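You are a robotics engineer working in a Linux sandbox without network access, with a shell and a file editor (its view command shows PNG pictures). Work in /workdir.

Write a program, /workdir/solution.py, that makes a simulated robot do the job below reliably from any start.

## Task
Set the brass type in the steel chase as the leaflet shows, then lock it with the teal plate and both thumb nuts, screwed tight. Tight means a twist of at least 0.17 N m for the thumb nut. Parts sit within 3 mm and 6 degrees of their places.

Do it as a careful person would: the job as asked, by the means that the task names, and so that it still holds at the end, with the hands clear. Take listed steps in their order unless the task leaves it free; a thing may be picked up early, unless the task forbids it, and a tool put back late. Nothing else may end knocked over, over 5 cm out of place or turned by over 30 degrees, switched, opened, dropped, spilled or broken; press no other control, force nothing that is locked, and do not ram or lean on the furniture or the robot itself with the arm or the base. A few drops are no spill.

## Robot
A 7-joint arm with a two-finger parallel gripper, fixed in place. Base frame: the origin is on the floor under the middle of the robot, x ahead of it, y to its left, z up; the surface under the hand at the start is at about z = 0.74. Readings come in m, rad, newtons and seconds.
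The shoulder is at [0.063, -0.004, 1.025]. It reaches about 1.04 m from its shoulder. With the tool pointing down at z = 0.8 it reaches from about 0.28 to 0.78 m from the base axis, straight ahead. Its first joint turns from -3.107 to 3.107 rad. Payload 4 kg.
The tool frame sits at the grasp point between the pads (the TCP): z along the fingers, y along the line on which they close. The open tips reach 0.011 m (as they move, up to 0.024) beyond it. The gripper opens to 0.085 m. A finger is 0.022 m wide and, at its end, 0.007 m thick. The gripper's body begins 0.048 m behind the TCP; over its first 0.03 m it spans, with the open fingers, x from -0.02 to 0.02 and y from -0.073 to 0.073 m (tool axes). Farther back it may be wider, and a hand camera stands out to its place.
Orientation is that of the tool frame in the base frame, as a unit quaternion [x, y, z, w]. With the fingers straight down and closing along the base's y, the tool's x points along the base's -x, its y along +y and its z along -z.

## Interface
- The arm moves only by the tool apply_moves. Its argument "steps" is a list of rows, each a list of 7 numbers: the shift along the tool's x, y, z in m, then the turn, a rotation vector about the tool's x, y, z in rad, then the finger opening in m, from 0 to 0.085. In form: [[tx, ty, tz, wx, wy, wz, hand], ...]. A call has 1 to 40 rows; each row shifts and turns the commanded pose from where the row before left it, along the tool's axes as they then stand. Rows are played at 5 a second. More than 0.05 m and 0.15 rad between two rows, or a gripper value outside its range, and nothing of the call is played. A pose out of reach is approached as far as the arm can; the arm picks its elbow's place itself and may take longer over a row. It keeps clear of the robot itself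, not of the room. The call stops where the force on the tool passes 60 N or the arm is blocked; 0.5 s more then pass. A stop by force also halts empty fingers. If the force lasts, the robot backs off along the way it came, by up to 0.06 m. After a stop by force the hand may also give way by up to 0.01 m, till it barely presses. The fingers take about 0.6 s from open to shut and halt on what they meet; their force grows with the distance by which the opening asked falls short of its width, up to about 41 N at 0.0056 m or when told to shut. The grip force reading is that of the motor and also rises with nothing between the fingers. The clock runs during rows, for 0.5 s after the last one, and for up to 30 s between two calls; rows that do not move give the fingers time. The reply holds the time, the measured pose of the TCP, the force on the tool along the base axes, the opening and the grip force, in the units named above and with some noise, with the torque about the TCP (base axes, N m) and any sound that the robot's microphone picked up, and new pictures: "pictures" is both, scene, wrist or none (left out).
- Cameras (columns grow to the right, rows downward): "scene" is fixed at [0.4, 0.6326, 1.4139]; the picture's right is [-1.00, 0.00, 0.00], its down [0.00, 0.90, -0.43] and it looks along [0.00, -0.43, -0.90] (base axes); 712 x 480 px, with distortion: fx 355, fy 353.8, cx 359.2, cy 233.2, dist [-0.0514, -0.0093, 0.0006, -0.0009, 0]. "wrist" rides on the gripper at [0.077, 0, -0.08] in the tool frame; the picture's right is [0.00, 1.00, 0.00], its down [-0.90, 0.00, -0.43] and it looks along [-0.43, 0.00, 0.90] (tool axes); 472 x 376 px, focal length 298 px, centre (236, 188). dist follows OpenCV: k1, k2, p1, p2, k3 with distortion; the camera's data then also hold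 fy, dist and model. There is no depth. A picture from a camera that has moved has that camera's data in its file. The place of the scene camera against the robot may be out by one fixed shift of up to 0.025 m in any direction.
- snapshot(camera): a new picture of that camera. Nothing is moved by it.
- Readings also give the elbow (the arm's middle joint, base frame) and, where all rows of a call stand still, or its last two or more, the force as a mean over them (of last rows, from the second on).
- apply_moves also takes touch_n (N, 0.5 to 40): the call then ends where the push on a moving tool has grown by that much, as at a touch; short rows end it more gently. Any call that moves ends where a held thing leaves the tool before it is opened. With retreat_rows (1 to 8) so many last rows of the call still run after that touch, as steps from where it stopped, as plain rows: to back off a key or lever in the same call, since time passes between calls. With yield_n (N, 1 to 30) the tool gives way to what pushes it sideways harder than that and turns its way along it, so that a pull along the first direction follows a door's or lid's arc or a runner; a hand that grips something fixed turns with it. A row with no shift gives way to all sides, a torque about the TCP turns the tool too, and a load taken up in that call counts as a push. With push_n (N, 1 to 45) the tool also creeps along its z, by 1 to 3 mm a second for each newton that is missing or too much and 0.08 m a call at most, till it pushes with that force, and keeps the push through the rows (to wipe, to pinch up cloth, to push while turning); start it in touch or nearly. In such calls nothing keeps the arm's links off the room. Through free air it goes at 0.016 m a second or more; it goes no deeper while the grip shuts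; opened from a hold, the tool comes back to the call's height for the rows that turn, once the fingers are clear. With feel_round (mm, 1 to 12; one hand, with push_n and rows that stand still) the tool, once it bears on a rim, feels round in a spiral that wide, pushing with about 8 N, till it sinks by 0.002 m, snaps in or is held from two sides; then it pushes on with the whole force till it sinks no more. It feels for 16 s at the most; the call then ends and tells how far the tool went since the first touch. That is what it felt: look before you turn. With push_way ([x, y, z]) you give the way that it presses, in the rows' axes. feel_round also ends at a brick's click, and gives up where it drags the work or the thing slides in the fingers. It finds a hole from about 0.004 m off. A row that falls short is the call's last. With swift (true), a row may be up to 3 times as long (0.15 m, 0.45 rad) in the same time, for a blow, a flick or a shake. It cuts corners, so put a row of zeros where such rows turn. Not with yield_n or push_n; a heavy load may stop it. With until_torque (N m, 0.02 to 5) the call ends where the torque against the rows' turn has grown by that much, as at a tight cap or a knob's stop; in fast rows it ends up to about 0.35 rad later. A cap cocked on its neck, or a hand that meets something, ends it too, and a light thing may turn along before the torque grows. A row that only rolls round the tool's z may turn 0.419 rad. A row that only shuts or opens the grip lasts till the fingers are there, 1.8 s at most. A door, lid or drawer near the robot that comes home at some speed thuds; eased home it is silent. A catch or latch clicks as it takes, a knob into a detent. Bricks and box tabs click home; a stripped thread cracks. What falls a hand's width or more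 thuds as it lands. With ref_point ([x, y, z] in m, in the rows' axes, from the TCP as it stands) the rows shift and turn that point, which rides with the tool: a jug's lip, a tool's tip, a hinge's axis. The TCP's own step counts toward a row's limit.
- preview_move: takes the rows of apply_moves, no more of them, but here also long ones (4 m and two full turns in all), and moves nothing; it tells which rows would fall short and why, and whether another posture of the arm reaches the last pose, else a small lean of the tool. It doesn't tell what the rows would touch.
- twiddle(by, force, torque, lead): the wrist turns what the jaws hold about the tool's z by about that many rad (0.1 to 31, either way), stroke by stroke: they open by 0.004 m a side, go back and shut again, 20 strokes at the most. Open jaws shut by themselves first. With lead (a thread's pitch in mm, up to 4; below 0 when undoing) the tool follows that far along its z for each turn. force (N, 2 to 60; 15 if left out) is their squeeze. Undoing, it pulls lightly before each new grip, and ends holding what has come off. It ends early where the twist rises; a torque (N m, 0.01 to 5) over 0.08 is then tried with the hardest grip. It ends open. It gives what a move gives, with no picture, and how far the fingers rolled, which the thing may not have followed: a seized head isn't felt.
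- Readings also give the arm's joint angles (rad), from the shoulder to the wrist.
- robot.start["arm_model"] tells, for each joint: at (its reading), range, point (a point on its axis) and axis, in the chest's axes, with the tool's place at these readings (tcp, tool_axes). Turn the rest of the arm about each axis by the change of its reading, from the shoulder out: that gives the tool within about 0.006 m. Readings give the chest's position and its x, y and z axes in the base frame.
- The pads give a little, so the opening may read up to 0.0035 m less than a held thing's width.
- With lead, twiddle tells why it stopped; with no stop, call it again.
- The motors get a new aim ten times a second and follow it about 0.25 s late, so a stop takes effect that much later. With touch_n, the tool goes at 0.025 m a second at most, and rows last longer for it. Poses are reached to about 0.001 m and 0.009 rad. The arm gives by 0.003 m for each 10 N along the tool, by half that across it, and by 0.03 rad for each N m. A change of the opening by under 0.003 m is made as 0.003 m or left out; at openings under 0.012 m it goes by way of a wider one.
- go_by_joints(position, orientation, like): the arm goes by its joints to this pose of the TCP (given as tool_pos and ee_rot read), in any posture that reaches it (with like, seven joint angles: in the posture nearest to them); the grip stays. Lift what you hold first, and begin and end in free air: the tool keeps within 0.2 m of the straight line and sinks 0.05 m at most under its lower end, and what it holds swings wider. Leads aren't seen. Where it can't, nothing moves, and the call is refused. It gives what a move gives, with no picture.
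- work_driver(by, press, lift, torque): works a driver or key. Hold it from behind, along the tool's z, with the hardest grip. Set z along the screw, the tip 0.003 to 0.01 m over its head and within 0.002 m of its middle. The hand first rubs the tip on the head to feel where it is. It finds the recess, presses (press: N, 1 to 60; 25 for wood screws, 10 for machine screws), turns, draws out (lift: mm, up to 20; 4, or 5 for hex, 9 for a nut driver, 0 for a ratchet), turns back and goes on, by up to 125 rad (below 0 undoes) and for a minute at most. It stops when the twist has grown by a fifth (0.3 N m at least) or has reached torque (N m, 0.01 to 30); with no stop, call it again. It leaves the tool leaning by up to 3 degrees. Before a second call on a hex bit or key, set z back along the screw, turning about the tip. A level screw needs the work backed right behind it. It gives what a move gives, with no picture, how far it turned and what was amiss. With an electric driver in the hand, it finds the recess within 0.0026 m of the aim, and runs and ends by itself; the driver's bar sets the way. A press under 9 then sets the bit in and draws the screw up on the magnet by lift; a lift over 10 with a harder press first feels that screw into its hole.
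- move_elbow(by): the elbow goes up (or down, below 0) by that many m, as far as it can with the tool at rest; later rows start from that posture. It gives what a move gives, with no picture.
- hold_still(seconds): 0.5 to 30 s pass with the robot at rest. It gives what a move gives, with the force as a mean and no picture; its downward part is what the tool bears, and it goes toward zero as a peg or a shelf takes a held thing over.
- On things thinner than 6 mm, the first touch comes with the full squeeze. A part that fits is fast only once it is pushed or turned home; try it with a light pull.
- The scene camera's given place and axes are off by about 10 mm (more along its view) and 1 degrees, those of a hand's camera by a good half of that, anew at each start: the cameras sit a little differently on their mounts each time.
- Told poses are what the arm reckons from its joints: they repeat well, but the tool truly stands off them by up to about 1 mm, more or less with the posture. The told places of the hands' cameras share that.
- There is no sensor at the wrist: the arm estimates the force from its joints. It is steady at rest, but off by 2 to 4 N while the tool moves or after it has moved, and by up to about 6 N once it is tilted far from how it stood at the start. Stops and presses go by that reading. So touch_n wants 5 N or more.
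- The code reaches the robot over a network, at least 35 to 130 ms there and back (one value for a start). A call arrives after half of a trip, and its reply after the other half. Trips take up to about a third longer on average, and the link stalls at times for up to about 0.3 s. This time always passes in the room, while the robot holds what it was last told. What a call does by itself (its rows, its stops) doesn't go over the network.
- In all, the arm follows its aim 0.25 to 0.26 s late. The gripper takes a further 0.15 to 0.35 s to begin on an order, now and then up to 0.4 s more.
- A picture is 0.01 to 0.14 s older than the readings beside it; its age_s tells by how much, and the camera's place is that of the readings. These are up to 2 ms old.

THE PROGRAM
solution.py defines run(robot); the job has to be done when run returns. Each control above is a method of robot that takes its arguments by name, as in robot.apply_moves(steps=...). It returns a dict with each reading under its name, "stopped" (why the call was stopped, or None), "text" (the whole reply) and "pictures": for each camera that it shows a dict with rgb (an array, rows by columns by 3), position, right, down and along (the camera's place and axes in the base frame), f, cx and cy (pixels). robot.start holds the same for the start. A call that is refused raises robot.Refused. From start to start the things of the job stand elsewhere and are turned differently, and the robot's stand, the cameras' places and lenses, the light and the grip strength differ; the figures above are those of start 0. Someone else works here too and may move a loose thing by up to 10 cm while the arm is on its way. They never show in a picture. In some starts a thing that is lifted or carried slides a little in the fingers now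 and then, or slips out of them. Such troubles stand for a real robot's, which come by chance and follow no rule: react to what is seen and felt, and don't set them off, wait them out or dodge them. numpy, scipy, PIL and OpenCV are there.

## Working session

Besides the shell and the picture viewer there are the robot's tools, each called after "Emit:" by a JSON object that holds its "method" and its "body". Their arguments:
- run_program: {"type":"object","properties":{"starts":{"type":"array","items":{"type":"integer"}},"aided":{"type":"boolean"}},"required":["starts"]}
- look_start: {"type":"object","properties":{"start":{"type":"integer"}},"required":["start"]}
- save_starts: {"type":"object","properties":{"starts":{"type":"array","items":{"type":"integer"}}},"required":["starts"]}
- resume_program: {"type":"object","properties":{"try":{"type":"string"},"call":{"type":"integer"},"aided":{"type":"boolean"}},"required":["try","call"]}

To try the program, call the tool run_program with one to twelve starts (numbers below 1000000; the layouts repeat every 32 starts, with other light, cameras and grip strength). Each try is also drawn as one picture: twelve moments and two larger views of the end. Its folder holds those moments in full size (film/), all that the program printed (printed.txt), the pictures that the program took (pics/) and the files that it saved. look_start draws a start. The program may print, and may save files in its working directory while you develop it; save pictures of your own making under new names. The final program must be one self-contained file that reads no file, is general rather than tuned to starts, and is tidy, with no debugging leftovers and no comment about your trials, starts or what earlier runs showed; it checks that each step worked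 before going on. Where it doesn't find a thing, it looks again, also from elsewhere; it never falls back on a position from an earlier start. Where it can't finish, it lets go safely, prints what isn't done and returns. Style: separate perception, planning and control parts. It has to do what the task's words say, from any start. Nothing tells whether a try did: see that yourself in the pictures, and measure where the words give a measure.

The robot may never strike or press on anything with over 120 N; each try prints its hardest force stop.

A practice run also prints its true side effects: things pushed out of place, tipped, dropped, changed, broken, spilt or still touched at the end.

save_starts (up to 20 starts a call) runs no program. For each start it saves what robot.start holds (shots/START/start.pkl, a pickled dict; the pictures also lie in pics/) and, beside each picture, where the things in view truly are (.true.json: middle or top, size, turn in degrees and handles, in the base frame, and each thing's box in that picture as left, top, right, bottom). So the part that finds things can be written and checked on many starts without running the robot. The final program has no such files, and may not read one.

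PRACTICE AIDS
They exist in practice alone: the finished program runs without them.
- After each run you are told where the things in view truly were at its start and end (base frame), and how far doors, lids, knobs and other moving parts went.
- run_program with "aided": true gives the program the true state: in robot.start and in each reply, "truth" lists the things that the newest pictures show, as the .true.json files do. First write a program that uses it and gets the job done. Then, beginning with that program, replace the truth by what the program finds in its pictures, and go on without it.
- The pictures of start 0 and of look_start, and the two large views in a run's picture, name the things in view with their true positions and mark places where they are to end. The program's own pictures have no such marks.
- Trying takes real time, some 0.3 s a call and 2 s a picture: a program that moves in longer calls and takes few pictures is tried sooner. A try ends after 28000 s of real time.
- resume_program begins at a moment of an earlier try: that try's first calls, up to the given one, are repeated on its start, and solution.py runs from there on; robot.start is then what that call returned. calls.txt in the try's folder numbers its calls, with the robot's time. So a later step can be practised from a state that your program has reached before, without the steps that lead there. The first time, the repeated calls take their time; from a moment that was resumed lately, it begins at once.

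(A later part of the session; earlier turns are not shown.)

Emit:
{"method": "run_program", "body": {"starts": [33,34,38,41,43,47,49,50], "aided": true}}

```text
start 33: the program ran to its end; ended at 3797 s after 1630 calls; force stops 0; side effects: none; picture: runs/023_start33/film.png
truly, at the start (base frame, m): spacer block middle [0.581, -0.136, 0.756], turned 157.0 degrees; letter k die middle [0.68, 0.314, 0.758], turned -14.0 degrees; letter n die middle [0.681, 0.355, 0.758], turned -137.0 degrees; letter a die middle [0.702, 0.459, 0.75], turned 7.0 degrees; letter h die middle [0.706, 0.184, 0.75], turned -11.0 degrees; letter t die middle [0.672, 0.215, 0.758], turned 47.0 degrees; spacer block middle [0.678, -0.052, 0.75], turned 100.0 degrees; spacer block middle [0.642, -0.078, 0.756], turned 76.0 degrees; heart die middle [0.754, 0.333, 0.754], turned -101.0 degrees; letter u die middle [0.567, 0.424, 0.758], turned -47.0 degrees; letter o die middle [0.658, 0.402, 0.758], turned -157.0 degrees; letter y die middle [0.641, 0.313, 0.758], turned 133.0 degrees; leaf die middle [0.625, 0.468, 0.752], turned 149.0 degrees; spacer block middle [0.574, -0.036, 0.75], turned 169.0 degrees; border die middle [0.678, -0.115, 0.758], turned -92.0 degrees; star die middle [0.592, 0.242, 0.758], turned 84.0 degrees
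truly, at the end (base frame, m): spacer block middle [0.662, 0.037, 0.762], turned -90.0 degrees; letter k die middle [0.7, 0.13, 0.764], turned -90.0 degrees; letter n die middle [0.7, 0.11, 0.764], turned -90.0 degrees; letter a die middle [0.7, 0.091, 0.764], turned -90.0 degrees; letter h die middle [0.7, 0.071, 0.764], turned 90.0 degrees; letter t die middle [0.7, 0.052, 0.764], turned -90.0 degrees; spacer block middle [0.7, 0.146, 0.762], turned -90.0 degrees; spacer block middle [0.662, 0.146, 0.762], turned -90.0 degrees; heart die middle [0.662, 0.131, 0.764], turned -90.0 degrees; letter u die middle [0.662, 0.112, 0.764], turned -90.0 degrees; letter o die middle [0.662, 0.091, 0.764], turned 90.0 degrees; letter y die middle [0.662, 0.071, 0.764], turned -90.0 degrees; leaf die middle [0.662, 0.053, 0.764], turned -90.0 degrees; spacer block middle [0.7, 0.037, 0.762], turned -90.0 degrees; border die middle [0.624, 0.127, 0.764], turned 90.0 degrees; star die middle [0.624, 0.091, 0.764], turned -90.0 degrees
Trouble: the K is not where it was seen
Trouble: the A slipped out of the fingers
Trouble: the heart slipped out of the fingers
Trouble: the O slipped out of the fingers
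Trouble: the O slipped out of the fingers
Trouble: the Y slipped out of the fingers
Trouble: the border slipped out of the fingers
Trouble: the border slipped out of the fingers
Trouble: the border slipped out of the fingers
Trouble: the plate slipped out of the fingers
Trouble: the spacer is not where it was seen
Trouble: the plate is not where it was seen
Trouble: the border is not where it was seen
Trouble: the nut slipped out of the fingers
Trouble: the nut is upside down: it slides over the thread
Trouble: the nut slipped out of the fingers
The type is set and locked.
calls 1631 cpu 317

start 34: the program ran to its end; ended at 2442 s after 1039 calls; force stops 0; side effects: none; picture: runs/023_start34/film.png
truly, at the start (base frame, m): spacer block middle [0.507, -0.06, 0.756], turned -79.0 degrees; letter k die middle [0.654, 0.445, 0.752], turned 15.0 degrees; letter n die middle [0.552, 0.451, 0.758], turned -94.0 degrees; letter a die middle [0.5, 0.491, 0.758], turned -164.0 degrees; letter h die middle [0.465, 0.407, 0.758], turned -94.0 degrees; letter t die middle [0.601, 0.289, 0.748], turned 93.0 degrees; spacer block middle [0.463, 0.058, 0.75], turned -82.0 degrees; spacer block middle [0.577, -0.005, 0.756], turned -47.0 degrees; heart die middle [0.593, 0.466, 0.758], turned 51.0 degrees; letter u die middle [0.494, 0.451, 0.758], turned -85.0 degrees; letter o die middle [0.641, 0.56, 0.75], turned -24.0 degrees; letter y die middle [0.599, 0.406, 0.758], turned -172.0 degrees; leaf die middle [0.522, 0.549, 0.752], turned -179.0 degrees; spacer block middle [0.543, 0.043, 0.75], turned -46.0 degrees; border die middle [0.559, -0.046, 0.758], turned -16.0 degrees; star die middle [0.501, 0.351, 0.758], turned 120.0 degrees
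truly, at the end (base frame, m): spacer block middle [0.562, 0.137, 0.762], turned -91.0 degrees; letter k die middle [0.6, 0.23, 0.764], turned -90.0 degrees; letter n die middle [0.6, 0.21, 0.764], turned 90.0 degrees; letter a die middle [0.599, 0.191, 0.764], turned -90.0 degrees; letter h die middle [0.6, 0.171, 0.764], turned -90.0 degrees; letter t die middle [0.6, 0.152, 0.764], turned -90.0 degrees; spacer block middle [0.6, 0.137, 0.762], turned 90.0 degrees; spacer block middle [0.562, 0.246, 0.762], turned 90.0 degrees; heart die middle [0.562, 0.231, 0.764], turned -90.0 degrees; letter u die middle [0.562, 0.212, 0.764], turned -90.0 degrees; letter o die middle [0.562, 0.191, 0.764], turned 90.0 degrees; letter y die middle [0.562, 0.171, 0.764], turned -90.0 degrees; leaf die middle [0.562, 0.153, 0.764], turned -90.0 degrees; spacer block middle [0.599, 0.246, 0.762], turned -90.0 degrees; border die middle [0.524, 0.227, 0.764], turned 90.0 degrees; star die middle [0.524, 0.191, 0.764], turned -90.0 degrees
Trouble: the T slipped out of the fingers
Trouble: there is no way to take the T
Trouble: the spacer slipped out of the fingers
Trouble: the spacer slipped out of the fingers
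Trouble: the plate slipped out of the fingers
The type is set and locked.
calls 1040 cpu 192

start 38: the program ran to its end; ended at 2488 s after 1088 calls; force stops 0; side effects: none; picture: runs/023_start38/film.png
truly, at the start (base frame, m): spacer block middle [0.405, 0.006, 0.75], turned -151.0 degrees; letter k die middle [0.629, 0.276, 0.752], turned 33.0 degrees; letter n die middle [0.511, 0.294, 0.758], turned -8.0 degrees; letter a die middle [0.457, 0.345, 0.758], turned 109.0 degrees; letter h die middle [0.516, 0.161, 0.758], turned -80.0 degrees; letter t die middle [0.459, 0.144, 0.752], turned -46.0 degrees; spacer block middle [0.474, -0.145, 0.756], turned -87.0 degrees; spacer block middle [0.441, -0.114, 0.75], turned -14.0 degrees; heart die middle [0.581, 0.303, 0.758], turned 26.0 degrees; letter u die middle [0.604, 0.181, 0.755], turned -142.0 degrees; letter o die middle [0.482, 0.41, 0.75], turned 9.0 degrees; letter y die middle [0.502, 0.245, 0.758], turned -83.0 degrees; leaf die middle [0.567, 0.404, 0.752], turned 87.0 degrees; spacer block middle [0.427, -0.233, 0.756], turned -118.0 degrees; border die middle [0.506, -0.203, 0.758], turned 34.0 degrees; star die middle [0.464, 0.274, 0.758], turned -116.0 degrees
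truly, at the end (base frame, m): spacer block middle [0.55, 0.096, 0.762], turned -90.0 degrees; letter k die middle [0.55, 0.08, 0.764], turned -90.0 degrees; letter n die middle [0.55, 0.06, 0.764], turned 90.0 degrees; letter a die middle [0.55, 0.041, 0.764], turned -90.0 degrees; letter h die middle [0.55, 0.02, 0.764], turned 90.0 degrees; letter t die middle [0.55, 0.002, 0.764], turned -90.0 degrees; spacer block middle [0.512, 0.096, 0.762], turned 90.0 degrees; spacer block middle [0.55, -0.013, 0.762], turned 90.0 degrees; heart die middle [0.512, 0.081, 0.764], turned -90.0 degrees; letter u die middle [0.512, 0.062, 0.764], turned -90.0 degrees; letter o die middle [0.512, 0.041, 0.764], turned -90.0 degrees; letter y die middle [0.512, 0.021, 0.764], turned -90.0 degrees; leaf die middle [0.512, 0.003, 0.764], turned -90.0 degrees; spacer block middle [0.512, -0.013, 0.762], turned 90.0 degrees; border die middle [0.475, 0.006, 0.764], turned -90.0 degrees; star die middle [0.475, 0.041, 0.764], turned -90.0 degrees
Trouble: the A slipped out of the fingers
Trouble: the T slipped out of the fingers
Trouble: the O slipped out of the fingers
Trouble: the star slipped out of the fingers
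Trouble: the plate slipped out of the fingers
Trouble: the nut slipped out of the fingers
Trouble: the nut slipped out of the fingers
The type is set and locked.
calls 1089 cpu 181

start 41: the program ran to its end; ended at 2749 s after 1158 calls; force stops 0; side effects: none; picture: runs/023_start41/film.png
truly, at the start (base frame, m): spacer block middle [0.614, -0.228, 0.756], turned -86.0 degrees; letter k die middle [0.738, 0.197, 0.752], turned -86.0 degrees; letter n die middle [0.637, 0.252, 0.758], turned 74.0 degrees; letter a die middle [0.641, 0.353, 0.755], turned -55.0 degrees; letter h die middle [0.56, 0.192, 0.758], turned 30.0 degrees; letter t die middle [0.565, 0.096, 0.75], turned -6.0 degrees; spacer block middle [0.518, -0.228, 0.756], turned 36.0 degrees; spacer block middle [0.588, -0.286, 0.756], turned -178.0 degrees; heart die middle [0.713, 0.2, 0.748], turned -161.0 degrees; letter u die middle [0.537, 0.314, 0.758], turned -151.0 degrees; letter o die middle [0.666, 0.309, 0.758], turned -90.0 degrees; letter y die middle [0.72, 0.265, 0.749], turned -133.0 degrees; leaf die middle [0.586, 0.313, 0.758], turned -159.0 degrees; spacer block middle [0.515, -0.189, 0.756], turned -92.0 degrees; border die middle [0.543, -0.293, 0.758], turned -121.0 degrees; star die middle [0.513, 0.15, 0.758], turned -23.0 degrees
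truly, at the end (base frame, m): spacer block middle [0.649, -0.063, 0.762], turned 90.0 degrees; letter k die middle [0.65, 0.03, 0.764], turned -90.0 degrees; letter n die middle [0.65, 0.01, 0.764], turned 90.0 degrees; letter a die middle [0.65, -0.009, 0.764], turned -90.0 degrees; letter h die middle [0.649, -0.029, 0.764], turned -90.0 degrees; letter t die middle [0.65, -0.048, 0.764], turned -90.0 degrees; spacer block middle [0.612, -0.063, 0.762], turned -90.0 degrees; spacer block middle [0.612, 0.046, 0.762], turned -90.0 degrees; heart die middle [0.612, 0.031, 0.764], turned -90.0 degrees; letter u die middle [0.612, 0.012, 0.764], turned -90.0 degrees; letter o die middle [0.612, -0.009, 0.764], turned 90.0 degrees; letter y die middle [0.612, -0.029, 0.764], turned -90.0 degrees; leaf die middle [0.612, -0.047, 0.764], turned -90.0 degrees; spacer block middle [0.65, 0.046, 0.762], turned 90.0 degrees; border die middle [0.574, -0.044, 0.764], turned 90.0 degrees; star die middle [0.574, -0.009, 0.764], turned -90.0 degrees
Trouble: the K slipped out of the fingers
Trouble: the A slipped out of the fingers
Trouble: the H slipped out of the fingers
Trouble: the T is not where it was seen
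Trouble: the spacer slipped out of the fingers
Trouble: the O slipped out of the fingers
Trouble: the Y slipped out of the fingers
Trouble: the nut slipped out of the fingers
The type is set and locked.
calls 1159 cpu 227

start 43: the program ran to its end; ended at 3125 s after 1376 calls; force stops 0; side effects: none; picture: runs/023_start43/film.png
truly, at the start (base frame, m): spacer block middle [0.536, -0.208, 0.756], turned -93.0 degrees; letter k die middle [0.666, 0.29, 0.752], turned -57.0 degrees; letter n die middle [0.552, 0.301, 0.758], turned -94.0 degrees; letter a die middle [0.53, 0.359, 0.758], turned -179.0 degrees; letter h die middle [0.507, 0.235, 0.758], turned -97.0 degrees; letter t die middle [0.586, 0.173, 0.758], turned -131.0 degrees; spacer block middle [0.475, -0.116, 0.753], turned 173.0 degrees; spacer block middle [0.484, -0.153, 0.756], turned 48.0 degrees; heart die middle [0.655, 0.25, 0.752], turned -91.0 degrees; letter u die middle [0.448, 0.376, 0.752], turned -66.0 degrees; letter o die middle [0.602, 0.404, 0.754], turned 128.0 degrees; letter y die middle [0.61, 0.305, 0.758], turned 143.0 degrees; leaf die middle [0.549, 0.402, 0.752], turned 43.0 degrees; spacer block middle [0.485, -0.226, 0.756], turned -36.0 degrees; border die middle [0.537, -0.121, 0.757], turned -147.0 degrees; star die middle [0.51, 0.139, 0.749], turned -104.0 degrees
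truly, at the end (base frame, m): spacer block middle [0.599, -0.014, 0.762], turned 90.0 degrees; letter k die middle [0.6, 0.079, 0.764], turned -90.0 degrees; letter n die middle [0.599, 0.06, 0.764], turned 90.0 degrees; letter a die middle [0.599, 0.04, 0.764], turned -90.0 degrees; letter h die middle [0.6, 0.02, 0.764], turned 90.0 degrees; letter t die middle [0.6, 0.002, 0.764], turned -90.0 degrees; spacer block middle [0.562, -0.013, 0.762], turned -90.0 degrees; spacer block middle [0.599, 0.096, 0.762], turned 90.0 degrees; heart die middle [0.562, 0.081, 0.764], turned -90.0 degrees; letter u die middle [0.562, 0.062, 0.764], turned -90.0 degrees; letter o die middle [0.562, 0.041, 0.764], turned -90.0 degrees; letter y die middle [0.562, 0.021, 0.764], turned -90.0 degrees; leaf die middle [0.561, 0.002, 0.764], turned -90.0 degrees; spacer block middle [0.562, 0.096, 0.762], turned 90.0 degrees; border die middle [0.524, 0.077, 0.764], turned -90.0 degrees; star die middle [0.524, 0.041, 0.764], turned -90.0 degrees
Trouble: the H slipped out of the fingers
Trouble: the T is not where it was seen
Trouble: the T slipped out of the fingers
Trouble: the heart slipped out of the fingers
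Trouble: the leaf slipped out of the fingers
Trouble: the border slipped out of the fingers
Trouble: the star slipped out of the fingers
Trouble: the leaf is not where it was seen
Trouble: the border is not where it was seen
Trouble: the fingers met something on their way to the O
Trouble: the border slipped out of the fingers
Trouble: the nut slipped out of the fingers
Trouble: the nut slipped out of the fingers
The type is set and locked.
calls 1377 cpu 284

start 47: the program ran to its end; ended at 2711 s after 1157 calls; force stops 0; side effects: none; picture: runs/023_start47/film.png
truly, at the start (base frame, m): spacer block middle [0.548, -0.186, 0.756], turned 178.0 degrees; letter k die middle [0.664, 0.356, 0.758], turned 36.0 degrees; letter n die middle [0.816, 0.363, 0.752], turned 72.0 degrees; letter a die middle [0.544, 0.407, 0.758], turned -93.0 degrees; letter h die middle [0.537, 0.196, 0.755], turned -138.0 degrees; letter t die middle [0.66, 0.239, 0.758], turned -87.0 degrees; spacer block middle [0.577, -0.062, 0.75], turned 156.0 degrees; spacer block middle [0.522, -0.142, 0.756], turned -84.0 degrees; heart die middle [0.728, 0.323, 0.752], turned 151.0 degrees; letter u die middle [0.499, 0.219, 0.752], turned 4.0 degrees; letter o die middle [0.66, 0.407, 0.758], turned -86.0 degrees; letter y die middle [0.612, 0.361, 0.758], turned -110.0 degrees; leaf die middle [0.599, 0.432, 0.758], turned 136.0 degrees; spacer block middle [0.66, -0.055, 0.75], turned -128.0 degrees; border die middle [0.644, -0.184, 0.758], turned -52.0 degrees; star die middle [0.62, 0.252, 0.758], turned -153.0 degrees
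truly, at the end (base frame, m): spacer block middle [0.612, 0.146, 0.762], turned -90.0 degrees; letter k die middle [0.65, 0.13, 0.764], turned -90.0 degrees; letter n die middle [0.65, 0.11, 0.764], turned 90.0 degrees; letter a die middle [0.649, 0.09, 0.764], turned -90.0 degrees; letter h die middle [0.649, 0.07, 0.764], turned -90.0 degrees; letter t die middle [0.649, 0.052, 0.764], turned -90.0 degrees; spacer block middle [0.65, 0.037, 0.762], turned -90.0 degrees; spacer block middle [0.612, 0.037, 0.762], turned 90.0 degrees; heart die middle [0.612, 0.131, 0.764], turned -90.0 degrees; letter u die middle [0.612, 0.112, 0.764], turned -90.0 degrees; letter o die middle [0.612, 0.091, 0.764], turned 90.0 degrees; letter y die middle [0.612, 0.071, 0.764], turned -90.0 degrees; leaf die middle [0.612, 0.053, 0.764], turned -90.0 degrees; spacer block middle [0.65, 0.146, 0.762], turned -90.0 degrees; border die middle [0.574, 0.056, 0.764], turned 90.0 degrees; star die middle [0.574, 0.091, 0.764], turned -90.0 degrees
Trouble: the K is not where it was seen
Trouble: the N slipped out of the fingers
Trouble: the spacer slipped out of the fingers
Trouble: the Y slipped out of the fingers
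Trouble: the leaf slipped out of the fingers
Trouble: the star slipped out of the fingers
Trouble: the plate slipped out of the fingers
Trouble: the nut slipped out of the fingers
Trouble: the nut slipped out of the fingers
Trouble: the nut is upside down: it slides over the thread
The type is set and locked.
calls 1158 cpu 206

start 49: the program ran to its end; ended at 3244 s after 1346 calls; force stops 0; side effects: none; picture: runs/023_start49/film.png
truly, at the start (base frame, m): spacer block middle [0.55, -0.152, 0.75], turned 37.0 degrees; letter k die middle [0.661, 0.19, 0.752], turned 5.0 degrees; letter n die middle [0.654, 0.233, 0.754], turned -16.0 degrees; letter a die middle [0.614, 0.353, 0.754], turned 140.0 degrees; letter h die middle [0.514, 0.153, 0.758], turned 146.0 degrees; letter t die middle [0.584, 0.113, 0.758], turned 125.0 degrees; spacer block middle [0.475, -0.281, 0.756], turned -111.0 degrees; spacer block middle [0.544, -0.221, 0.756], turned -68.0 degrees; heart die middle [0.61, 0.251, 0.758], turned -96.0 degrees; letter u die middle [0.446, 0.239, 0.754], turned 29.0 degrees; letter o die middle [0.521, 0.365, 0.752], turned -35.0 degrees; letter y die middle [0.552, 0.195, 0.758], turned -83.0 degrees; leaf die middle [0.514, 0.297, 0.758], turned -47.0 degrees; spacer block middle [0.489, -0.164, 0.75], turned -51.0 degrees; border die middle [0.603, -0.169, 0.756], turned 31.0 degrees; star die middle [0.497, 0.083, 0.75], turned 14.0 degrees
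truly, at the end (base frame, m): spacer block middle [0.6, 0.046, 0.762], turned 90.0 degrees; letter k die middle [0.6, 0.03, 0.764], turned -90.0 degrees; letter n die middle [0.6, 0.01, 0.764], turned 90.0 degrees; letter a die middle [0.6, -0.009, 0.764], turned -90.0 degrees; letter h die middle [0.6, -0.029, 0.764], turned 90.0 degrees; letter t die middle [0.6, -0.048, 0.764], turned -90.0 degrees; spacer block middle [0.562, 0.046, 0.762], turned 90.0 degrees; spacer block middle [0.6, -0.063, 0.762], turned 90.0 degrees; heart die middle [0.562, 0.031, 0.764], turned -90.0 degrees; letter u die middle [0.562, 0.012, 0.764], turned -90.0 degrees; letter o die middle [0.562, -0.009, 0.764], turned 90.0 degrees; letter y die middle [0.562, -0.029, 0.764], turned -90.0 degrees; leaf die middle [0.562, -0.047, 0.764], turned -90.0 degrees; spacer block middle [0.562, -0.063, 0.762], turned -90.0 degrees; border die middle [0.524, -0.044, 0.764], turned 90.0 degrees; star die middle [0.524, -0.009, 0.764], turned -90.0 degrees
Trouble: the A slipped out of the fingers
Trouble: the H slipped out of the fingers
Trouble: the T slipped out of the fingers
Trouble: the spacer slipped out of the fingers
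Trouble: the spacer slipped out of the fingers
Trouble: the spacer is not where it was seen
Trouble: the U slipped out of the fingers
Trouble: the O is not where it was seen
Trouble: the leaf slipped out of the fingers
Trouble: the border slipped out of the fingers
Trouble: the border slipped out of the fingers
Trouble: the plate slipped out of the fingers
Trouble: the nut slipped out of the fingers
The type is set and locked.
calls 1347 cpu 256

start 50: the program ran to its end; ended at 1755 s after 835 calls; force stops 0; side effects: none; picture: runs/023_start50/film.png
truly, at the start (base frame, m): spacer block middle [0.425, -0.28, 0.756], turned -157.0 degrees; letter k die middle [0.578, 0.226, 0.758], turned -82.0 degrees; letter n die middle [0.502, 0.251, 0.758], turned -94.0 degrees; letter a die middle [0.523, 0.361, 0.752], turned -179.0 degrees; letter h die middle [0.473, 0.147, 0.758], turned -57.0 degrees; letter t die middle [0.417, 0.09, 0.752], turned -46.0 degrees; spacer block middle [0.508, -0.151, 0.75], turned -77.0 degrees; spacer block middle [0.508, -0.201, 0.756], turned -138.0 degrees; heart die middle [0.622, 0.24, 0.752], turned -103.0 degrees; letter u die middle [0.386, 0.155, 0.75], turned 91.0 degrees; letter o die middle [0.567, 0.297, 0.758], turned -48.0 degrees; letter y die middle [0.502, 0.195, 0.758], turned -83.0 degrees; leaf die middle [0.451, 0.352, 0.752], turned -26.0 degrees; spacer block middle [0.435, -0.193, 0.756], turned 11.0 degrees; border die middle [0.495, -0.293, 0.758], turned -15.0 degrees; star die middle [0.516, 0.152, 0.758], turned -175.0 degrees
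truly, at the end (base frame, m): spacer block middle [0.425, -0.28, 0.756], turned -157.0 degrees; letter k die middle [0.55, 0.03, 0.764], turned -90.0 degrees; letter n die middle [0.55, 0.011, 0.764], turned -90.0 degrees; letter a die middle [0.55, -0.009, 0.764], turned -90.0 degrees; letter h die middle [0.55, -0.029, 0.764], turned -90.0 degrees; letter t die middle [0.55, -0.048, 0.764], turned -90.0 degrees; spacer block middle [0.512, 0.046, 0.762], turned 90.0 degrees; spacer block middle [0.55, 0.046, 0.762], turned 90.0 degrees; heart die middle [0.475, 0.043, 0.767], turned -59.0 degrees; letter u die middle [0.386, 0.155, 0.75], turned 91.0 degrees; letter o die middle [0.567, 0.297, 0.758], turned -48.0 degrees; letter y die middle [0.502, 0.195, 0.758], turned -83.0 degrees; leaf die middle [0.451, 0.352, 0.752], turned -26.0 degrees; spacer block middle [0.55, -0.063, 0.762], turned 90.0 degrees; border die middle [0.495, -0.293, 0.758], turned -15.0 degrees; star die middle [0.516, 0.152, 0.758], turned -175.0 degrees
Trouble: the spacer slipped out of the fingers
Trouble: the K slipped out of the fingers
Trouble: the H slipped out of the fingers
Trouble: the heart slipped out of the fingers
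Trouble: there is no way to take the O
Trouble: there is no way to take the O
Trouble: there is no way to take the O
Trouble: there is no way to take the O
Trouble: there is no way to take the O
Trouble: the border is not where it was seen
Giving up: the heart would not go into its place
Not in place: heart, U, O, Y, leaf, spacer, border, star, border, plate, nut, nut
calls 836 cpu 341
```

```bash
cd /workdir; ls; ls src dev; wc -l src/*.py; ls runs | tail -30
```

```text
dev
pics
runs
shots
solution.py
src
start0
dev:
__pycache__
base.py
build.py
cal007.pkl
cal008.pkl
cal009.pkl
cal009_old.pkl
cal1.py
cal2.py
cal3.py
cal4.py
cal5.py
close0.pkl
close1.pkl
close2.pkl
col.py
col2.pkl
col2.py
dv.sh
e1.py
ed.py
fing0.py
g0.pkl
g1.pkl
grain.pkl
hook.py
hook_old.py
lib.py
m1.py
m2.py
m3.py
m4.py
m5.py
mock.py
mock2.py
mock3.py
mont.py
n0.pkl
n1.pkl
nuts.pkl
o1.txt
o2.txt
parts0.pkl
parts1.pkl
parts11.pkl
parts15.pkl
parts17.pkl
parts18.pkl
parts27.pkl
parts45.pkl
parts62.pkl
parts9.pkl
poses007.pkl
reg.py
reg2.py
shapefit.py
side.pkl
slips.py
t1.py
t10.py
t11.py
t12.py
t13.py
t14.py
t15.py
t16.py
t17.py
t18.py
t19.py
t2.py
t20.py
t21.py
t22.py
t23.py
t24.py
t25.py
t26.py
t27.py
t28.py
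t29.py
t3.py
t30.py
t31.py
t4.py
t40.py
t41.py
t42.py
t43.py
t44.py
t45.py
t46.py
t47.py
t48.py
t49.py
t5.py
t50.py
t51.py
t52.py
t53.py
t54.py
t55.py
t56.py
t6.py
t60.py
t61.py
t62.py
t63.py
t64.py
t65.py
t66.py
t67.py
t68.py
t69.py
t7.py
t8.py
t9.py
tri.py
vis.py
world0.pkl
world1.pkl
world11.pkl
world15.pkl
world17.pkl
world18.pkl
world27.pkl
world45.pkl
world62.pkl
world9.pkl
x_flip.py
x_ins.py
x_job.py
x_nut.py
x_plate.py
x_shove.py
x_stress.py
x_survey.py
x_touch.py
x_tw.py

src:
a_geometry.py
b_shapes.py
c_camera.py
d_bench.py
e_parts.py
f_paths.py
g_grasps.py
h_arm.py
i_hand.py
j_job.py
   260 src/a_geometry.py
   173 src/b_shapes.py
   261 src/c_camera.py
   205 src/d_bench.py
   655 src/e_parts.py
   170 src/f_paths.py
   360 src/g_grasps.py
    76 src/h_arm.py
   314 src/i_hand.py
   274 src/j_job.py
  2748 total
018_start16
018_start19
018_start20
018_start22
018_start23
018_start24
018_start25
018_start26
018_start28
018_start29
018_start31
019_start25
020_start1
021_start1
022_start32
022_start35
022_start36
022_start40
022_start44
022_start46
022_start48
022_start52
023_start33
023_start34
023_start38
023_start41
023_start43
023_start47
023_start49
023_start50
```

```bash
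cd /workdir; cat src/g_grasps.py
```

```text
# =============================================================================
# Planning: grasps and places to put things down
# =============================================================================

# How high over a part's foot the finger tips hold it on its way into the chase.
TYPE_HOLD, PLATE_HOLD, NUT_HOLD = 0.011, 0.0058, 0.0028
LEANS = np.radians((0, -12, 12, -22, 22, -32, 32, -40, 40, -50, 50, -58, 58, -68, 68))
LEAST_ROOM = 1.3 * MM


class Grasp:
    """A part's pose, the tool's pose in its frame, its width between the pads and the jaws' spare room."""

    def __init__(self, part, tips, R, width, cost=0.0):
        self.part, self.width, self.cost = part, width, cost
        self.tool = pose(R, tips - tip_reach(width) * R[:, 2])
        self.spare = 0.012

    @property
    def goal(self):
        return self.part.T @ self.tool

    @property
    def opening(self):
        return self.width + self.spare

    def turned_over(self):
        """The same grasp, for a part that has proved to lie the other way up."""
        twin = self.on(self.part.turned_over())
        twin.tool = TURN_OVER @ self.tool
        return twin

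    def on(self, part):
        """The same grasp on the part where it lies elsewhere."""
        twin = copy.copy(self)
        twin.part = part
        return twin


def surroundings(world, without=None, give=0.0):
    """All that the hand may not touch near the table; the finger tips may press on the mats by give."""
    bench = world.bench
    return Obstacles([part.box for part in world.parts(without)] + chase_boxes(world.chase) + bench.walls()
                     + [(shift(z=-give) @ T, half + (MM, MM, 0)) for T, half in bench.boards] + [bench.top()])


def approach(T):
    """The way that leads out of a grasp at T: as steeply up as the pads allow."""
    back = UP - (UP @ T[:3, 1]) * T[:3, 1]
    return back / np.linalg.norm(back)


def grasp_room(grasp, T, obstacles):
    """The least room round the hand as it comes to T and shuts."""
    return min(obstacles.clearance(T, hand_shapes(grasp.opening)), obstacles.clearance(T, hand_shapes(grasp.width)),
               obstacles.clearance(pose(p=0.015 * approach(T)) @ T, hand_shapes(grasp.opening)))


def can_take(grasp, obstacles):
    """Whether the hand gets to the grasp, with narrower jaws if need be."""
    if not reachable(grasp.goal) or not reachable(shift(z=0.045) @ grasp.goal):
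        return False
    for spare in (0.012, 0.007) if grasp.part.known else (0.015, 0.010):
        grasp.spare = spare
        if grasp_room(grasp, grasp.goal, obstacles) > LEAST_ROOM:
            return True
    return False


def fitting_grasps(part):
    """The grasps from straight above with which a part that stands flat can go into its place."""
    kind, grasps = part.kind, []
    half = kind.half
    if kind.name == "plate":
        holds, spin, width = [(0, y, PLATE_HOLD) for y in (0, -0.01, 0.01)], np.pi / 2, kind.size[0]
    elif kind.name == "nut":
        holds, spin, width = [(0, 0, NUT_HOLD)], 0.0, kind.size[0]
    else:
        shifts = (0, -0.012, 0.012) if kind.name == "border" else (max(0.0, PAD_HALF + 1.2 * MM - half[0]),)
        holds, spin, width = [(x, 0, TYPE_HOLD) for x in shifts], 0.0, DEPTH
    for T, hold, side in itertools.product(part.poses(), holds, (0, np.pi)):
        if part.flat and part.known and T[2, 2] > 0.99:
            grasps.append(Grasp(part.at(T), hold - half[2] * UP, rot_z(spin + side) @ DOWN, width,
                                100 * np.hypot(*hold[:2]) + 0.3 * (side > 0)))
    return grasps


def plan_fitting(part, place, world, obstacles):
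    """The best grasp that takes the part straight to a place in the chase, or None."""
    grasps = [grasp for grasp in fitting_grasps(part)
              if reachable(world.chase @ place @ grasp.tool) and can_take(grasp, obstacles)]
    return min(grasps, default=None, key=lambda grasp: (
        grasp.cost - 100 * grasp.spare - 300 * min(grasp_room(grasp, grasp.goal, obstacles), 3 * MM)
        - 3 * min(joint_room(grasp.goal), 0.3)))


def pad_cover(kind, tips, R):
    """The area of the part's side that a pad covers, and how far its middle is from the part's."""
    low, high = kind.body
    across = np.nonzero(abs(R[:, 1]) < 0.5)[0]
    cells = (np.indices((12, 12)).reshape(2, -1).T + 0.5) / 12
    if kind.name == "nut":
        low, high = (-0.006, -0.006, low[2]), (0.006, 0.006, high[2])
    low, high = np.array(low), np.array(high)
    window = np.maximum(low, tips - 0.03)[across], np.minimum(high, tips + 0.03)[across]
    points = np.zeros((len(cells), 3))
    points[:, across] = window[0] + cells * (window[1] - window[0])
    local = (points - tips) @ R
    under = (abs(local[:, 0]) < PAD_HALF - MM) & (local[:, 2] < -0.5 * MM) & (local[:, 2] > -0.03)
    if not under.any():
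        return 0.0, 0.0
    return under.mean() * np.prod(window[1] - window[0]), np.linalg.norm(points[under].mean(0))


def underside(part):
    """The one of the part's own directions that points down."""
    return -squared_to(part.T, UP)[2, :3].round()


def loose_grasps(part):
    """Grasps across any two faces that stand about upright, with the hand leaning along them."""
    kind, down, grasps = part.kind, underside(part), []
    twins = [part.at(T) for T in part.poses()[:9]] if kind.name == "nut" and down[2] else [part]
    axes = [k for k in ((1,) if kind.name == "nut" else range(3)) if kind.size[k] < 0.06 and down[k] == 0]
    least_area = (40 if min(kind.size) < 0.013 else 90) * MM ** 2
    asides = [a for a in np.array((0, -4, 4, -8, 8, -15, 15, -28, 28)) * MM if abs(a) < 0.009 + max(kind.size) / 6]
    for axis, sign, lean, aside in itertools.product(axes, (-1, 1), LEANS, asides):
        y = sign * np.eye(3)[axis]
        z = turn(lean * y) @ down
        R = np.c_[np.cross(y, z), y, z]
        drop = R[:, 0] @ down
        deepest = (abs(down) @ kind.half - 2.3 * MM - PAD_HALF * abs(drop) - aside * drop) / np.cos(lean)
        for deep in np.unique(np.minimum(np.array((6, 3, 0.5, -2, -4)) * MM, deepest)):
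            tips = deep * z + aside * R[:, 0]
            area, offset = pad_cover(kind, tips, R)
            if area > least_area:
                cost = 80 * MM ** 2 / min(area, 220 * MM ** 2) + 50 * offset + 0.4 * (axis == 2) + 0.3 * (axis != 1)
                grasps += [Grasp(twin, tips, R, kind.size[axis], cost) for twin in twins]
    return grasps


def free_spots(part, world):
    """Level spots within easy reach that have room for the part and the hand, the best first."""
    bench = world.bench
    radius = np.linalg.norm(np.sort(part.kind.half)[1:])
    spots = bench.grid(0.012, 0.0).reshape(-1, 3).astype(float)
    spots[:, 2] = bench.ground(spots)
    away = spots - bench.middle
    reach = np.hypot(*(spots - SHOULDER)[:, :2].T)
    good = (away[:, 0] > 0.05 + radius - bench.FRONT) & (away[:, 0] < 0.13) & (abs(away[:, 1]) < 0.42)
    good &= (reach > 0.38) & (reach < 0.66)
    for angle in np.radians(np.arange(0, 360, 30)):
        good &= bench.ground(spots + (radius + 0.008) * level(angle)) == spots[:, 2]
    spots, reach = spots[good], reach[good]
    things = Obstacles([other.box for other in world.parts(part)] + chase_boxes(world.chase))
    room = things.distances(spots + 0.01 * UP).min(1) - radius
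    costs = -4 * np.minimum(room, 0.06) + 0.3 * np.linalg.norm(spots - part.p, axis=1) + 0.6 * abs(reach - 0.53)
    chosen = []
    for k in np.argsort(costs):
        if room[k] > 0.012 and len(chosen) < 10 and all(distance_across(spots[k], s) > 0.035 for s in chosen):
            chosen.append(spots[k])
    return chosen


def standing_on(part, down):
    """The part at the origin's level, with one of its own directions pointing down."""
    R = Rotation.align_vectors([-UP], [down])[0].as_matrix()
    twin = part.at(pose(R, abs(down) @ part.kind.half * UP))
    twin.flat, twin.handled = True, part.handled + 1
    return twin


def carrying_options(part, downs):
    """Costs, grasps and the ways in which these could stand the part down again, the handiest first."""
    options = []
    rests = [standing_on(part, down) for down in downs]
    for grasp, rest in itertools.product(loose_grasps(part), rests):
        T = rest.T @ grasp.tool
        floor = lowest(T, hand_shapes(grasp.width)) if abs(T[2, 1]) < 0.1 else 0.0
        if floor > 1.5 * MM:
            leans = np.arccos(np.minimum([-T[2, 2], -grasp.goal[2, 2]], 1))
            options.append((grasp.cost + leans @ leans - 200 * min(floor, 3 * MM), grasp, rest))
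    return sorted(options, key=lambda option: option[0])


def better_sides(part):
    """The sides, a quarter turn away, on which the part would stand more upright."""
    return [down for down in np.vstack([np.eye(3), -np.eye(3)])
            if down @ underside(part) == 0 and standing_on(part, down).uprightness > part.uprightness]


def plan_landing(grasp, rest, spots, obstacles, is_wanted):
    """The part as it lies when this grasp has stood it on one of the spots, or None."""
    def ease(end):
        T = end.T @ grasp.tool
        return min(joint_room(T), 0.5) - 0.1 * abs(joint_angles(T)[6])

    for spot in spots:
        ends = [rest.at(pose(rot_z(yaw), spot) @ rest.T) for yaw in np.radians(np.arange(0, 360, 20))]
        ends = [end for end in ends if joint_room(end.T @ grasp.tool) > 0.15]
        for end in sorted(ends, key=ease, reverse=True)[:9]:
            if grasp_room(grasp, end.T @ grasp.tool, obstacles) > LEAST_ROOM and is_wanted(end):
                return end
    return None


def plan_move(part, world, is_wanted):
    """A grasp and a free spot for a part, stood more upright where that can be done.

    is_wanted judges the part as it would then lie. Returns the grasp and that part, or None.
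    """
    obstacles, spots = surroundings(world, part), free_spots(part, world)
    better, same = better_sides(part) if part.known or part.handled else [], [underside(part)]
    for downs, limits in ((better, obstacles), (same, obstacles), (same, surroundings(world, part, 2.8 * MM))):
        options = [(cost + world.setbacks_near(grasp.goal) - 3 * min(joint_room(grasp.goal), 0.25), grasp, rest)
                   for cost, grasp, rest in carrying_options(part, downs) if reachable(grasp.goal)]
        options.sort(key=lambda option: option[0])
        takeable = ((grasp, rest) for _, grasp, rest in options if can_take(grasp, limits))
        for grasp, rest in itertools.islice(takeable, 8):
            end = plan_landing(grasp, rest, spots, obstacles, is_wanted)
            if end is not None:
                return grasp, end
    return None


def plan_rearranging(part, place, world):
    """A move that brings a part nearer to the state in which it can go into its place, or None."""
    obstacles, turning = surroundings(world, part), {}

    def is_wanted(end):
        if end.uprightness == 1:
            return not end.known or plan_fitting(end, place, world, obstacles) is not None
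        side = tuple(underside(end))
        if side not in turning:
            turning[side] = [grasp for _, grasp, _ in carrying_options(end, better_sides(end))[:40]]
        grasps = (grasp.on(end) for grasp in turning[side] if joint_room(end.T @ grasp.tool) > 0.2)
        return any(can_take(grasp, obstacles) for grasp in itertools.islice(grasps, 6))

    return plan_move(part, world, is_wanted)


def plan_stroke(part, way, aside, distance, obstacles):
    """The tool poses at the start and end of a level push on a part, and the jaws' opening; or None."""
    opening = 0.03 if max(part.kind.size) > 0.05 and not aside else 0.004
    shapes, thing = hand_shapes(opening), Obstacles([part.box])
    heights = np.arange(part.corners[:, 2].min() + 2.5 * MM, part.corners[:, 2].max() - 3 * MM, 2 * MM)
    for height, lean, side in itertools.product(heights, LEANS[:9], (0, np.pi)):
        T = pose(rot_z(np.arctan2(way[1], way[0]) + side) @ rot_y(lean) @ DOWN, part.p + aside * np.cross(UP, way))
        T[:2, 3] -= tip_reach(opening) * T[:2, 2]
        T[2, 3] += height - lowest(T, shapes)
        if not reachable(T):
            continue
        starts = (pose(p=-back * way) @ T for back in np.arange(0.01, 0.12, 3 * MM))
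        start = next((S for S in starts
                      if all(thing.clearance(shift(z=rise) @ S, shapes) > 4 * MM for rise in (0, 0.012, 0.024))), None)
        if start is None:
            continue
        path = [shift(z=rise) @ start for rise in (0.045, 0.02)]
        path += [pose(p=along * way) @ start for along in np.linspace(0, distance + 5 * MM, 12)]
        if all(reachable(T) and obstacles.clearance(T, shapes) > LEAST_ROOM for T in path):
            return start, path[-1], opening
    return None


def pushed(part, way, aside, distance):
    """The motion that a level push gives a part; a push aside from its middle turns it."""
    if not aside:
        return pose(p=distance * way)
    beyond = (0.3 * max(part.kind.size)) ** 2 / aside
    pivot, R = part.p - beyond * np.cross(UP, way), rot_z(-np.arctan(distance / (aside + beyond)))
    return pose(R, pivot - R @ pivot)


def plan_shoving(part, world):
    """For a part that cannot be gripped: a push after which it can be, as plan_stroke gives it; or None."""
    obstacles, body = surroundings(world, part), pack([(np.eye(4), part.kind.half)])
    allowed = np.minimum(obstacles.clearances(part.T, body), 0) - 1.5 * MM
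    rest = part.at(squared_to(part.T, UP))
    if part.kind.name == "plate":
        rest.T[:3, :3] = rot_z(heading(part.T @ pose(rot_z(np.pi / 2))) - np.pi / 2)
    grasps = sorted(loose_grasps(rest), key=lambda grasp: grasp.cost)
    grasps = list({grasp.tool[:3, :3].round(2).tobytes(): grasp for grasp in reversed(grasps)}.values())
    ways = [sign * side for T in (rest.T, world.chase) for side in T[:3, :3].T if abs(side[2]) < 0.5 for sign in (1, -1)]
    tries = sum(distance_across(part.p, failed[:3, 3]) < 0.09 for failed in world.setbacks)
    distances = np.roll((0.015, 0.03, 0.05, 0.08, 0.12), -(tries // 2))
    for distance, share, way in itertools.product(distances, (0, 0.6, -0.6), ways):
        aside = share * abs(np.cross(UP, way) @ rest.T[:3, :3]) @ part.kind.half
        path = [pushed(part, way, aside, along) @ part.T for along in np.arange(4 * MM, distance, 4 * MM)]
        end = rest.at(pushed(part, way, aside, distance) @ rest.T)
        end.T[2, 3] += world.bench.ground(end.corners).max() - end.corners[:, 2].min()
        if (0 < abs(aside) < 0.012 or end.corners[:, 0].min() < world.bench.low[0] + 0.03
                or obstacles.clearance(end.T, body) < -MM
                or any((obstacles.clearances(T, body) < allowed).any() for T in path)
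                or not any(joint_room(end.T @ grasp.tool) > 0.2 and can_take(grasp.on(end), obstacles) for grasp in grasps)):
            continue
        stroke = plan_stroke(part, way, aside, distance, obstacles)
        if stroke is not None and world.setbacks_near(stroke[0]) < 2:
            return stroke
    return None


def plan_clearing(part, world):
    """A move for one of the part's neighbours that makes room round it, or None."""
    neighbours = [other for other in world.loose
                  if other is not part and Obstacles([part.box]).clearances(np.eye(4), pack([other.box]), 0.04)[0] < 0.03]
    for other in sorted(neighbours, key=lambda other: distance_across(other.p, part.p)):
        move = plan_move(other, world, lambda end: distance_across(end.p, part.p) > 0.08)
        if move is not None:
            return other, move
    return None


def plan_standing_down(held, grasp, tool, world):
    """Where to put a part that is in the hand but cannot go on: on a free spot, or else where it was."""
    rest = standing_on(held, underside(held.at(tool @ held.T)))
    spots = [spot for spot in free_spots(held.at(tool @ held.T), world)
             if all(distance_across(spot, failed[:3, 3]) > 0.03 for failed in world.setbacks)]
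    return plan_landing(grasp, rest, spots, surroundings(world), lambda _: True) or grasp.part


def holds_well(held, tipped, grasp):
    """Whether a part sits in the fingers nearly enough as it was meant to; tipped is its pose if it has turned."""
    meant = inverse(grasp.tool)
    along, _, down = held.p - meant[:3, 3]
    tilt = np.arccos(min(tipped[:3, 2] @ meant[:3, 2], 1))
    return abs(along) < 3 * MM and -2.5 * MM < down < 3 * MM and tilt < np.radians(8)


def in_the_way(number, world):
    """The loose part that lies in or near a place, or None."""
    home = world.in_place(number)
    room = Obstacles([(home.T @ shift(x=0.006), home.kind.half + (0.005, 0.007, 0.03))])
    return next((part for part in world.loose if room.clearance(np.eye(4), pack([part.box])) < 0), None)


def choose_part(kind, world, misses):
    """The loose part that is, or is likeliest to be, of a kind; None if there is none.

    misses are the points at which a close look for that kind has found another.
    """
    wanted = [PLACES[number][0] for number in world.open_places()]
    seen = [part.kind for part in world.loose if part.known]

    def cost(part):
        if part.known and part.kind is kind:
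            doubt = 0.0
        elif not part.known and kind.glyph:
            doubt = 2.0 + 2.0 * ((part.kind.name == "border") != (kind.name == "border"))
        elif seen.count(part.kind) > wanted.count(part.kind) or not part.known:
            doubt = 4.0 + 1.5 * sum(distance_across(part.p, point) < 0.02 for point in misses)
        else:
            return np.inf
        failures = sum(distance_across(part.p, failed[:3, 3]) < 0.03 for failed in world.setbacks)
        effort = 0.5 * (part.uprightness < 1) + 0.3 * (not part.flat) + distance_across(part.p, world.bench.middle)
        return doubt + failures + effort

    part = min(world.loose, key=cost, default=None)
    return part if part is not None and cost(part) < 7 else None
```

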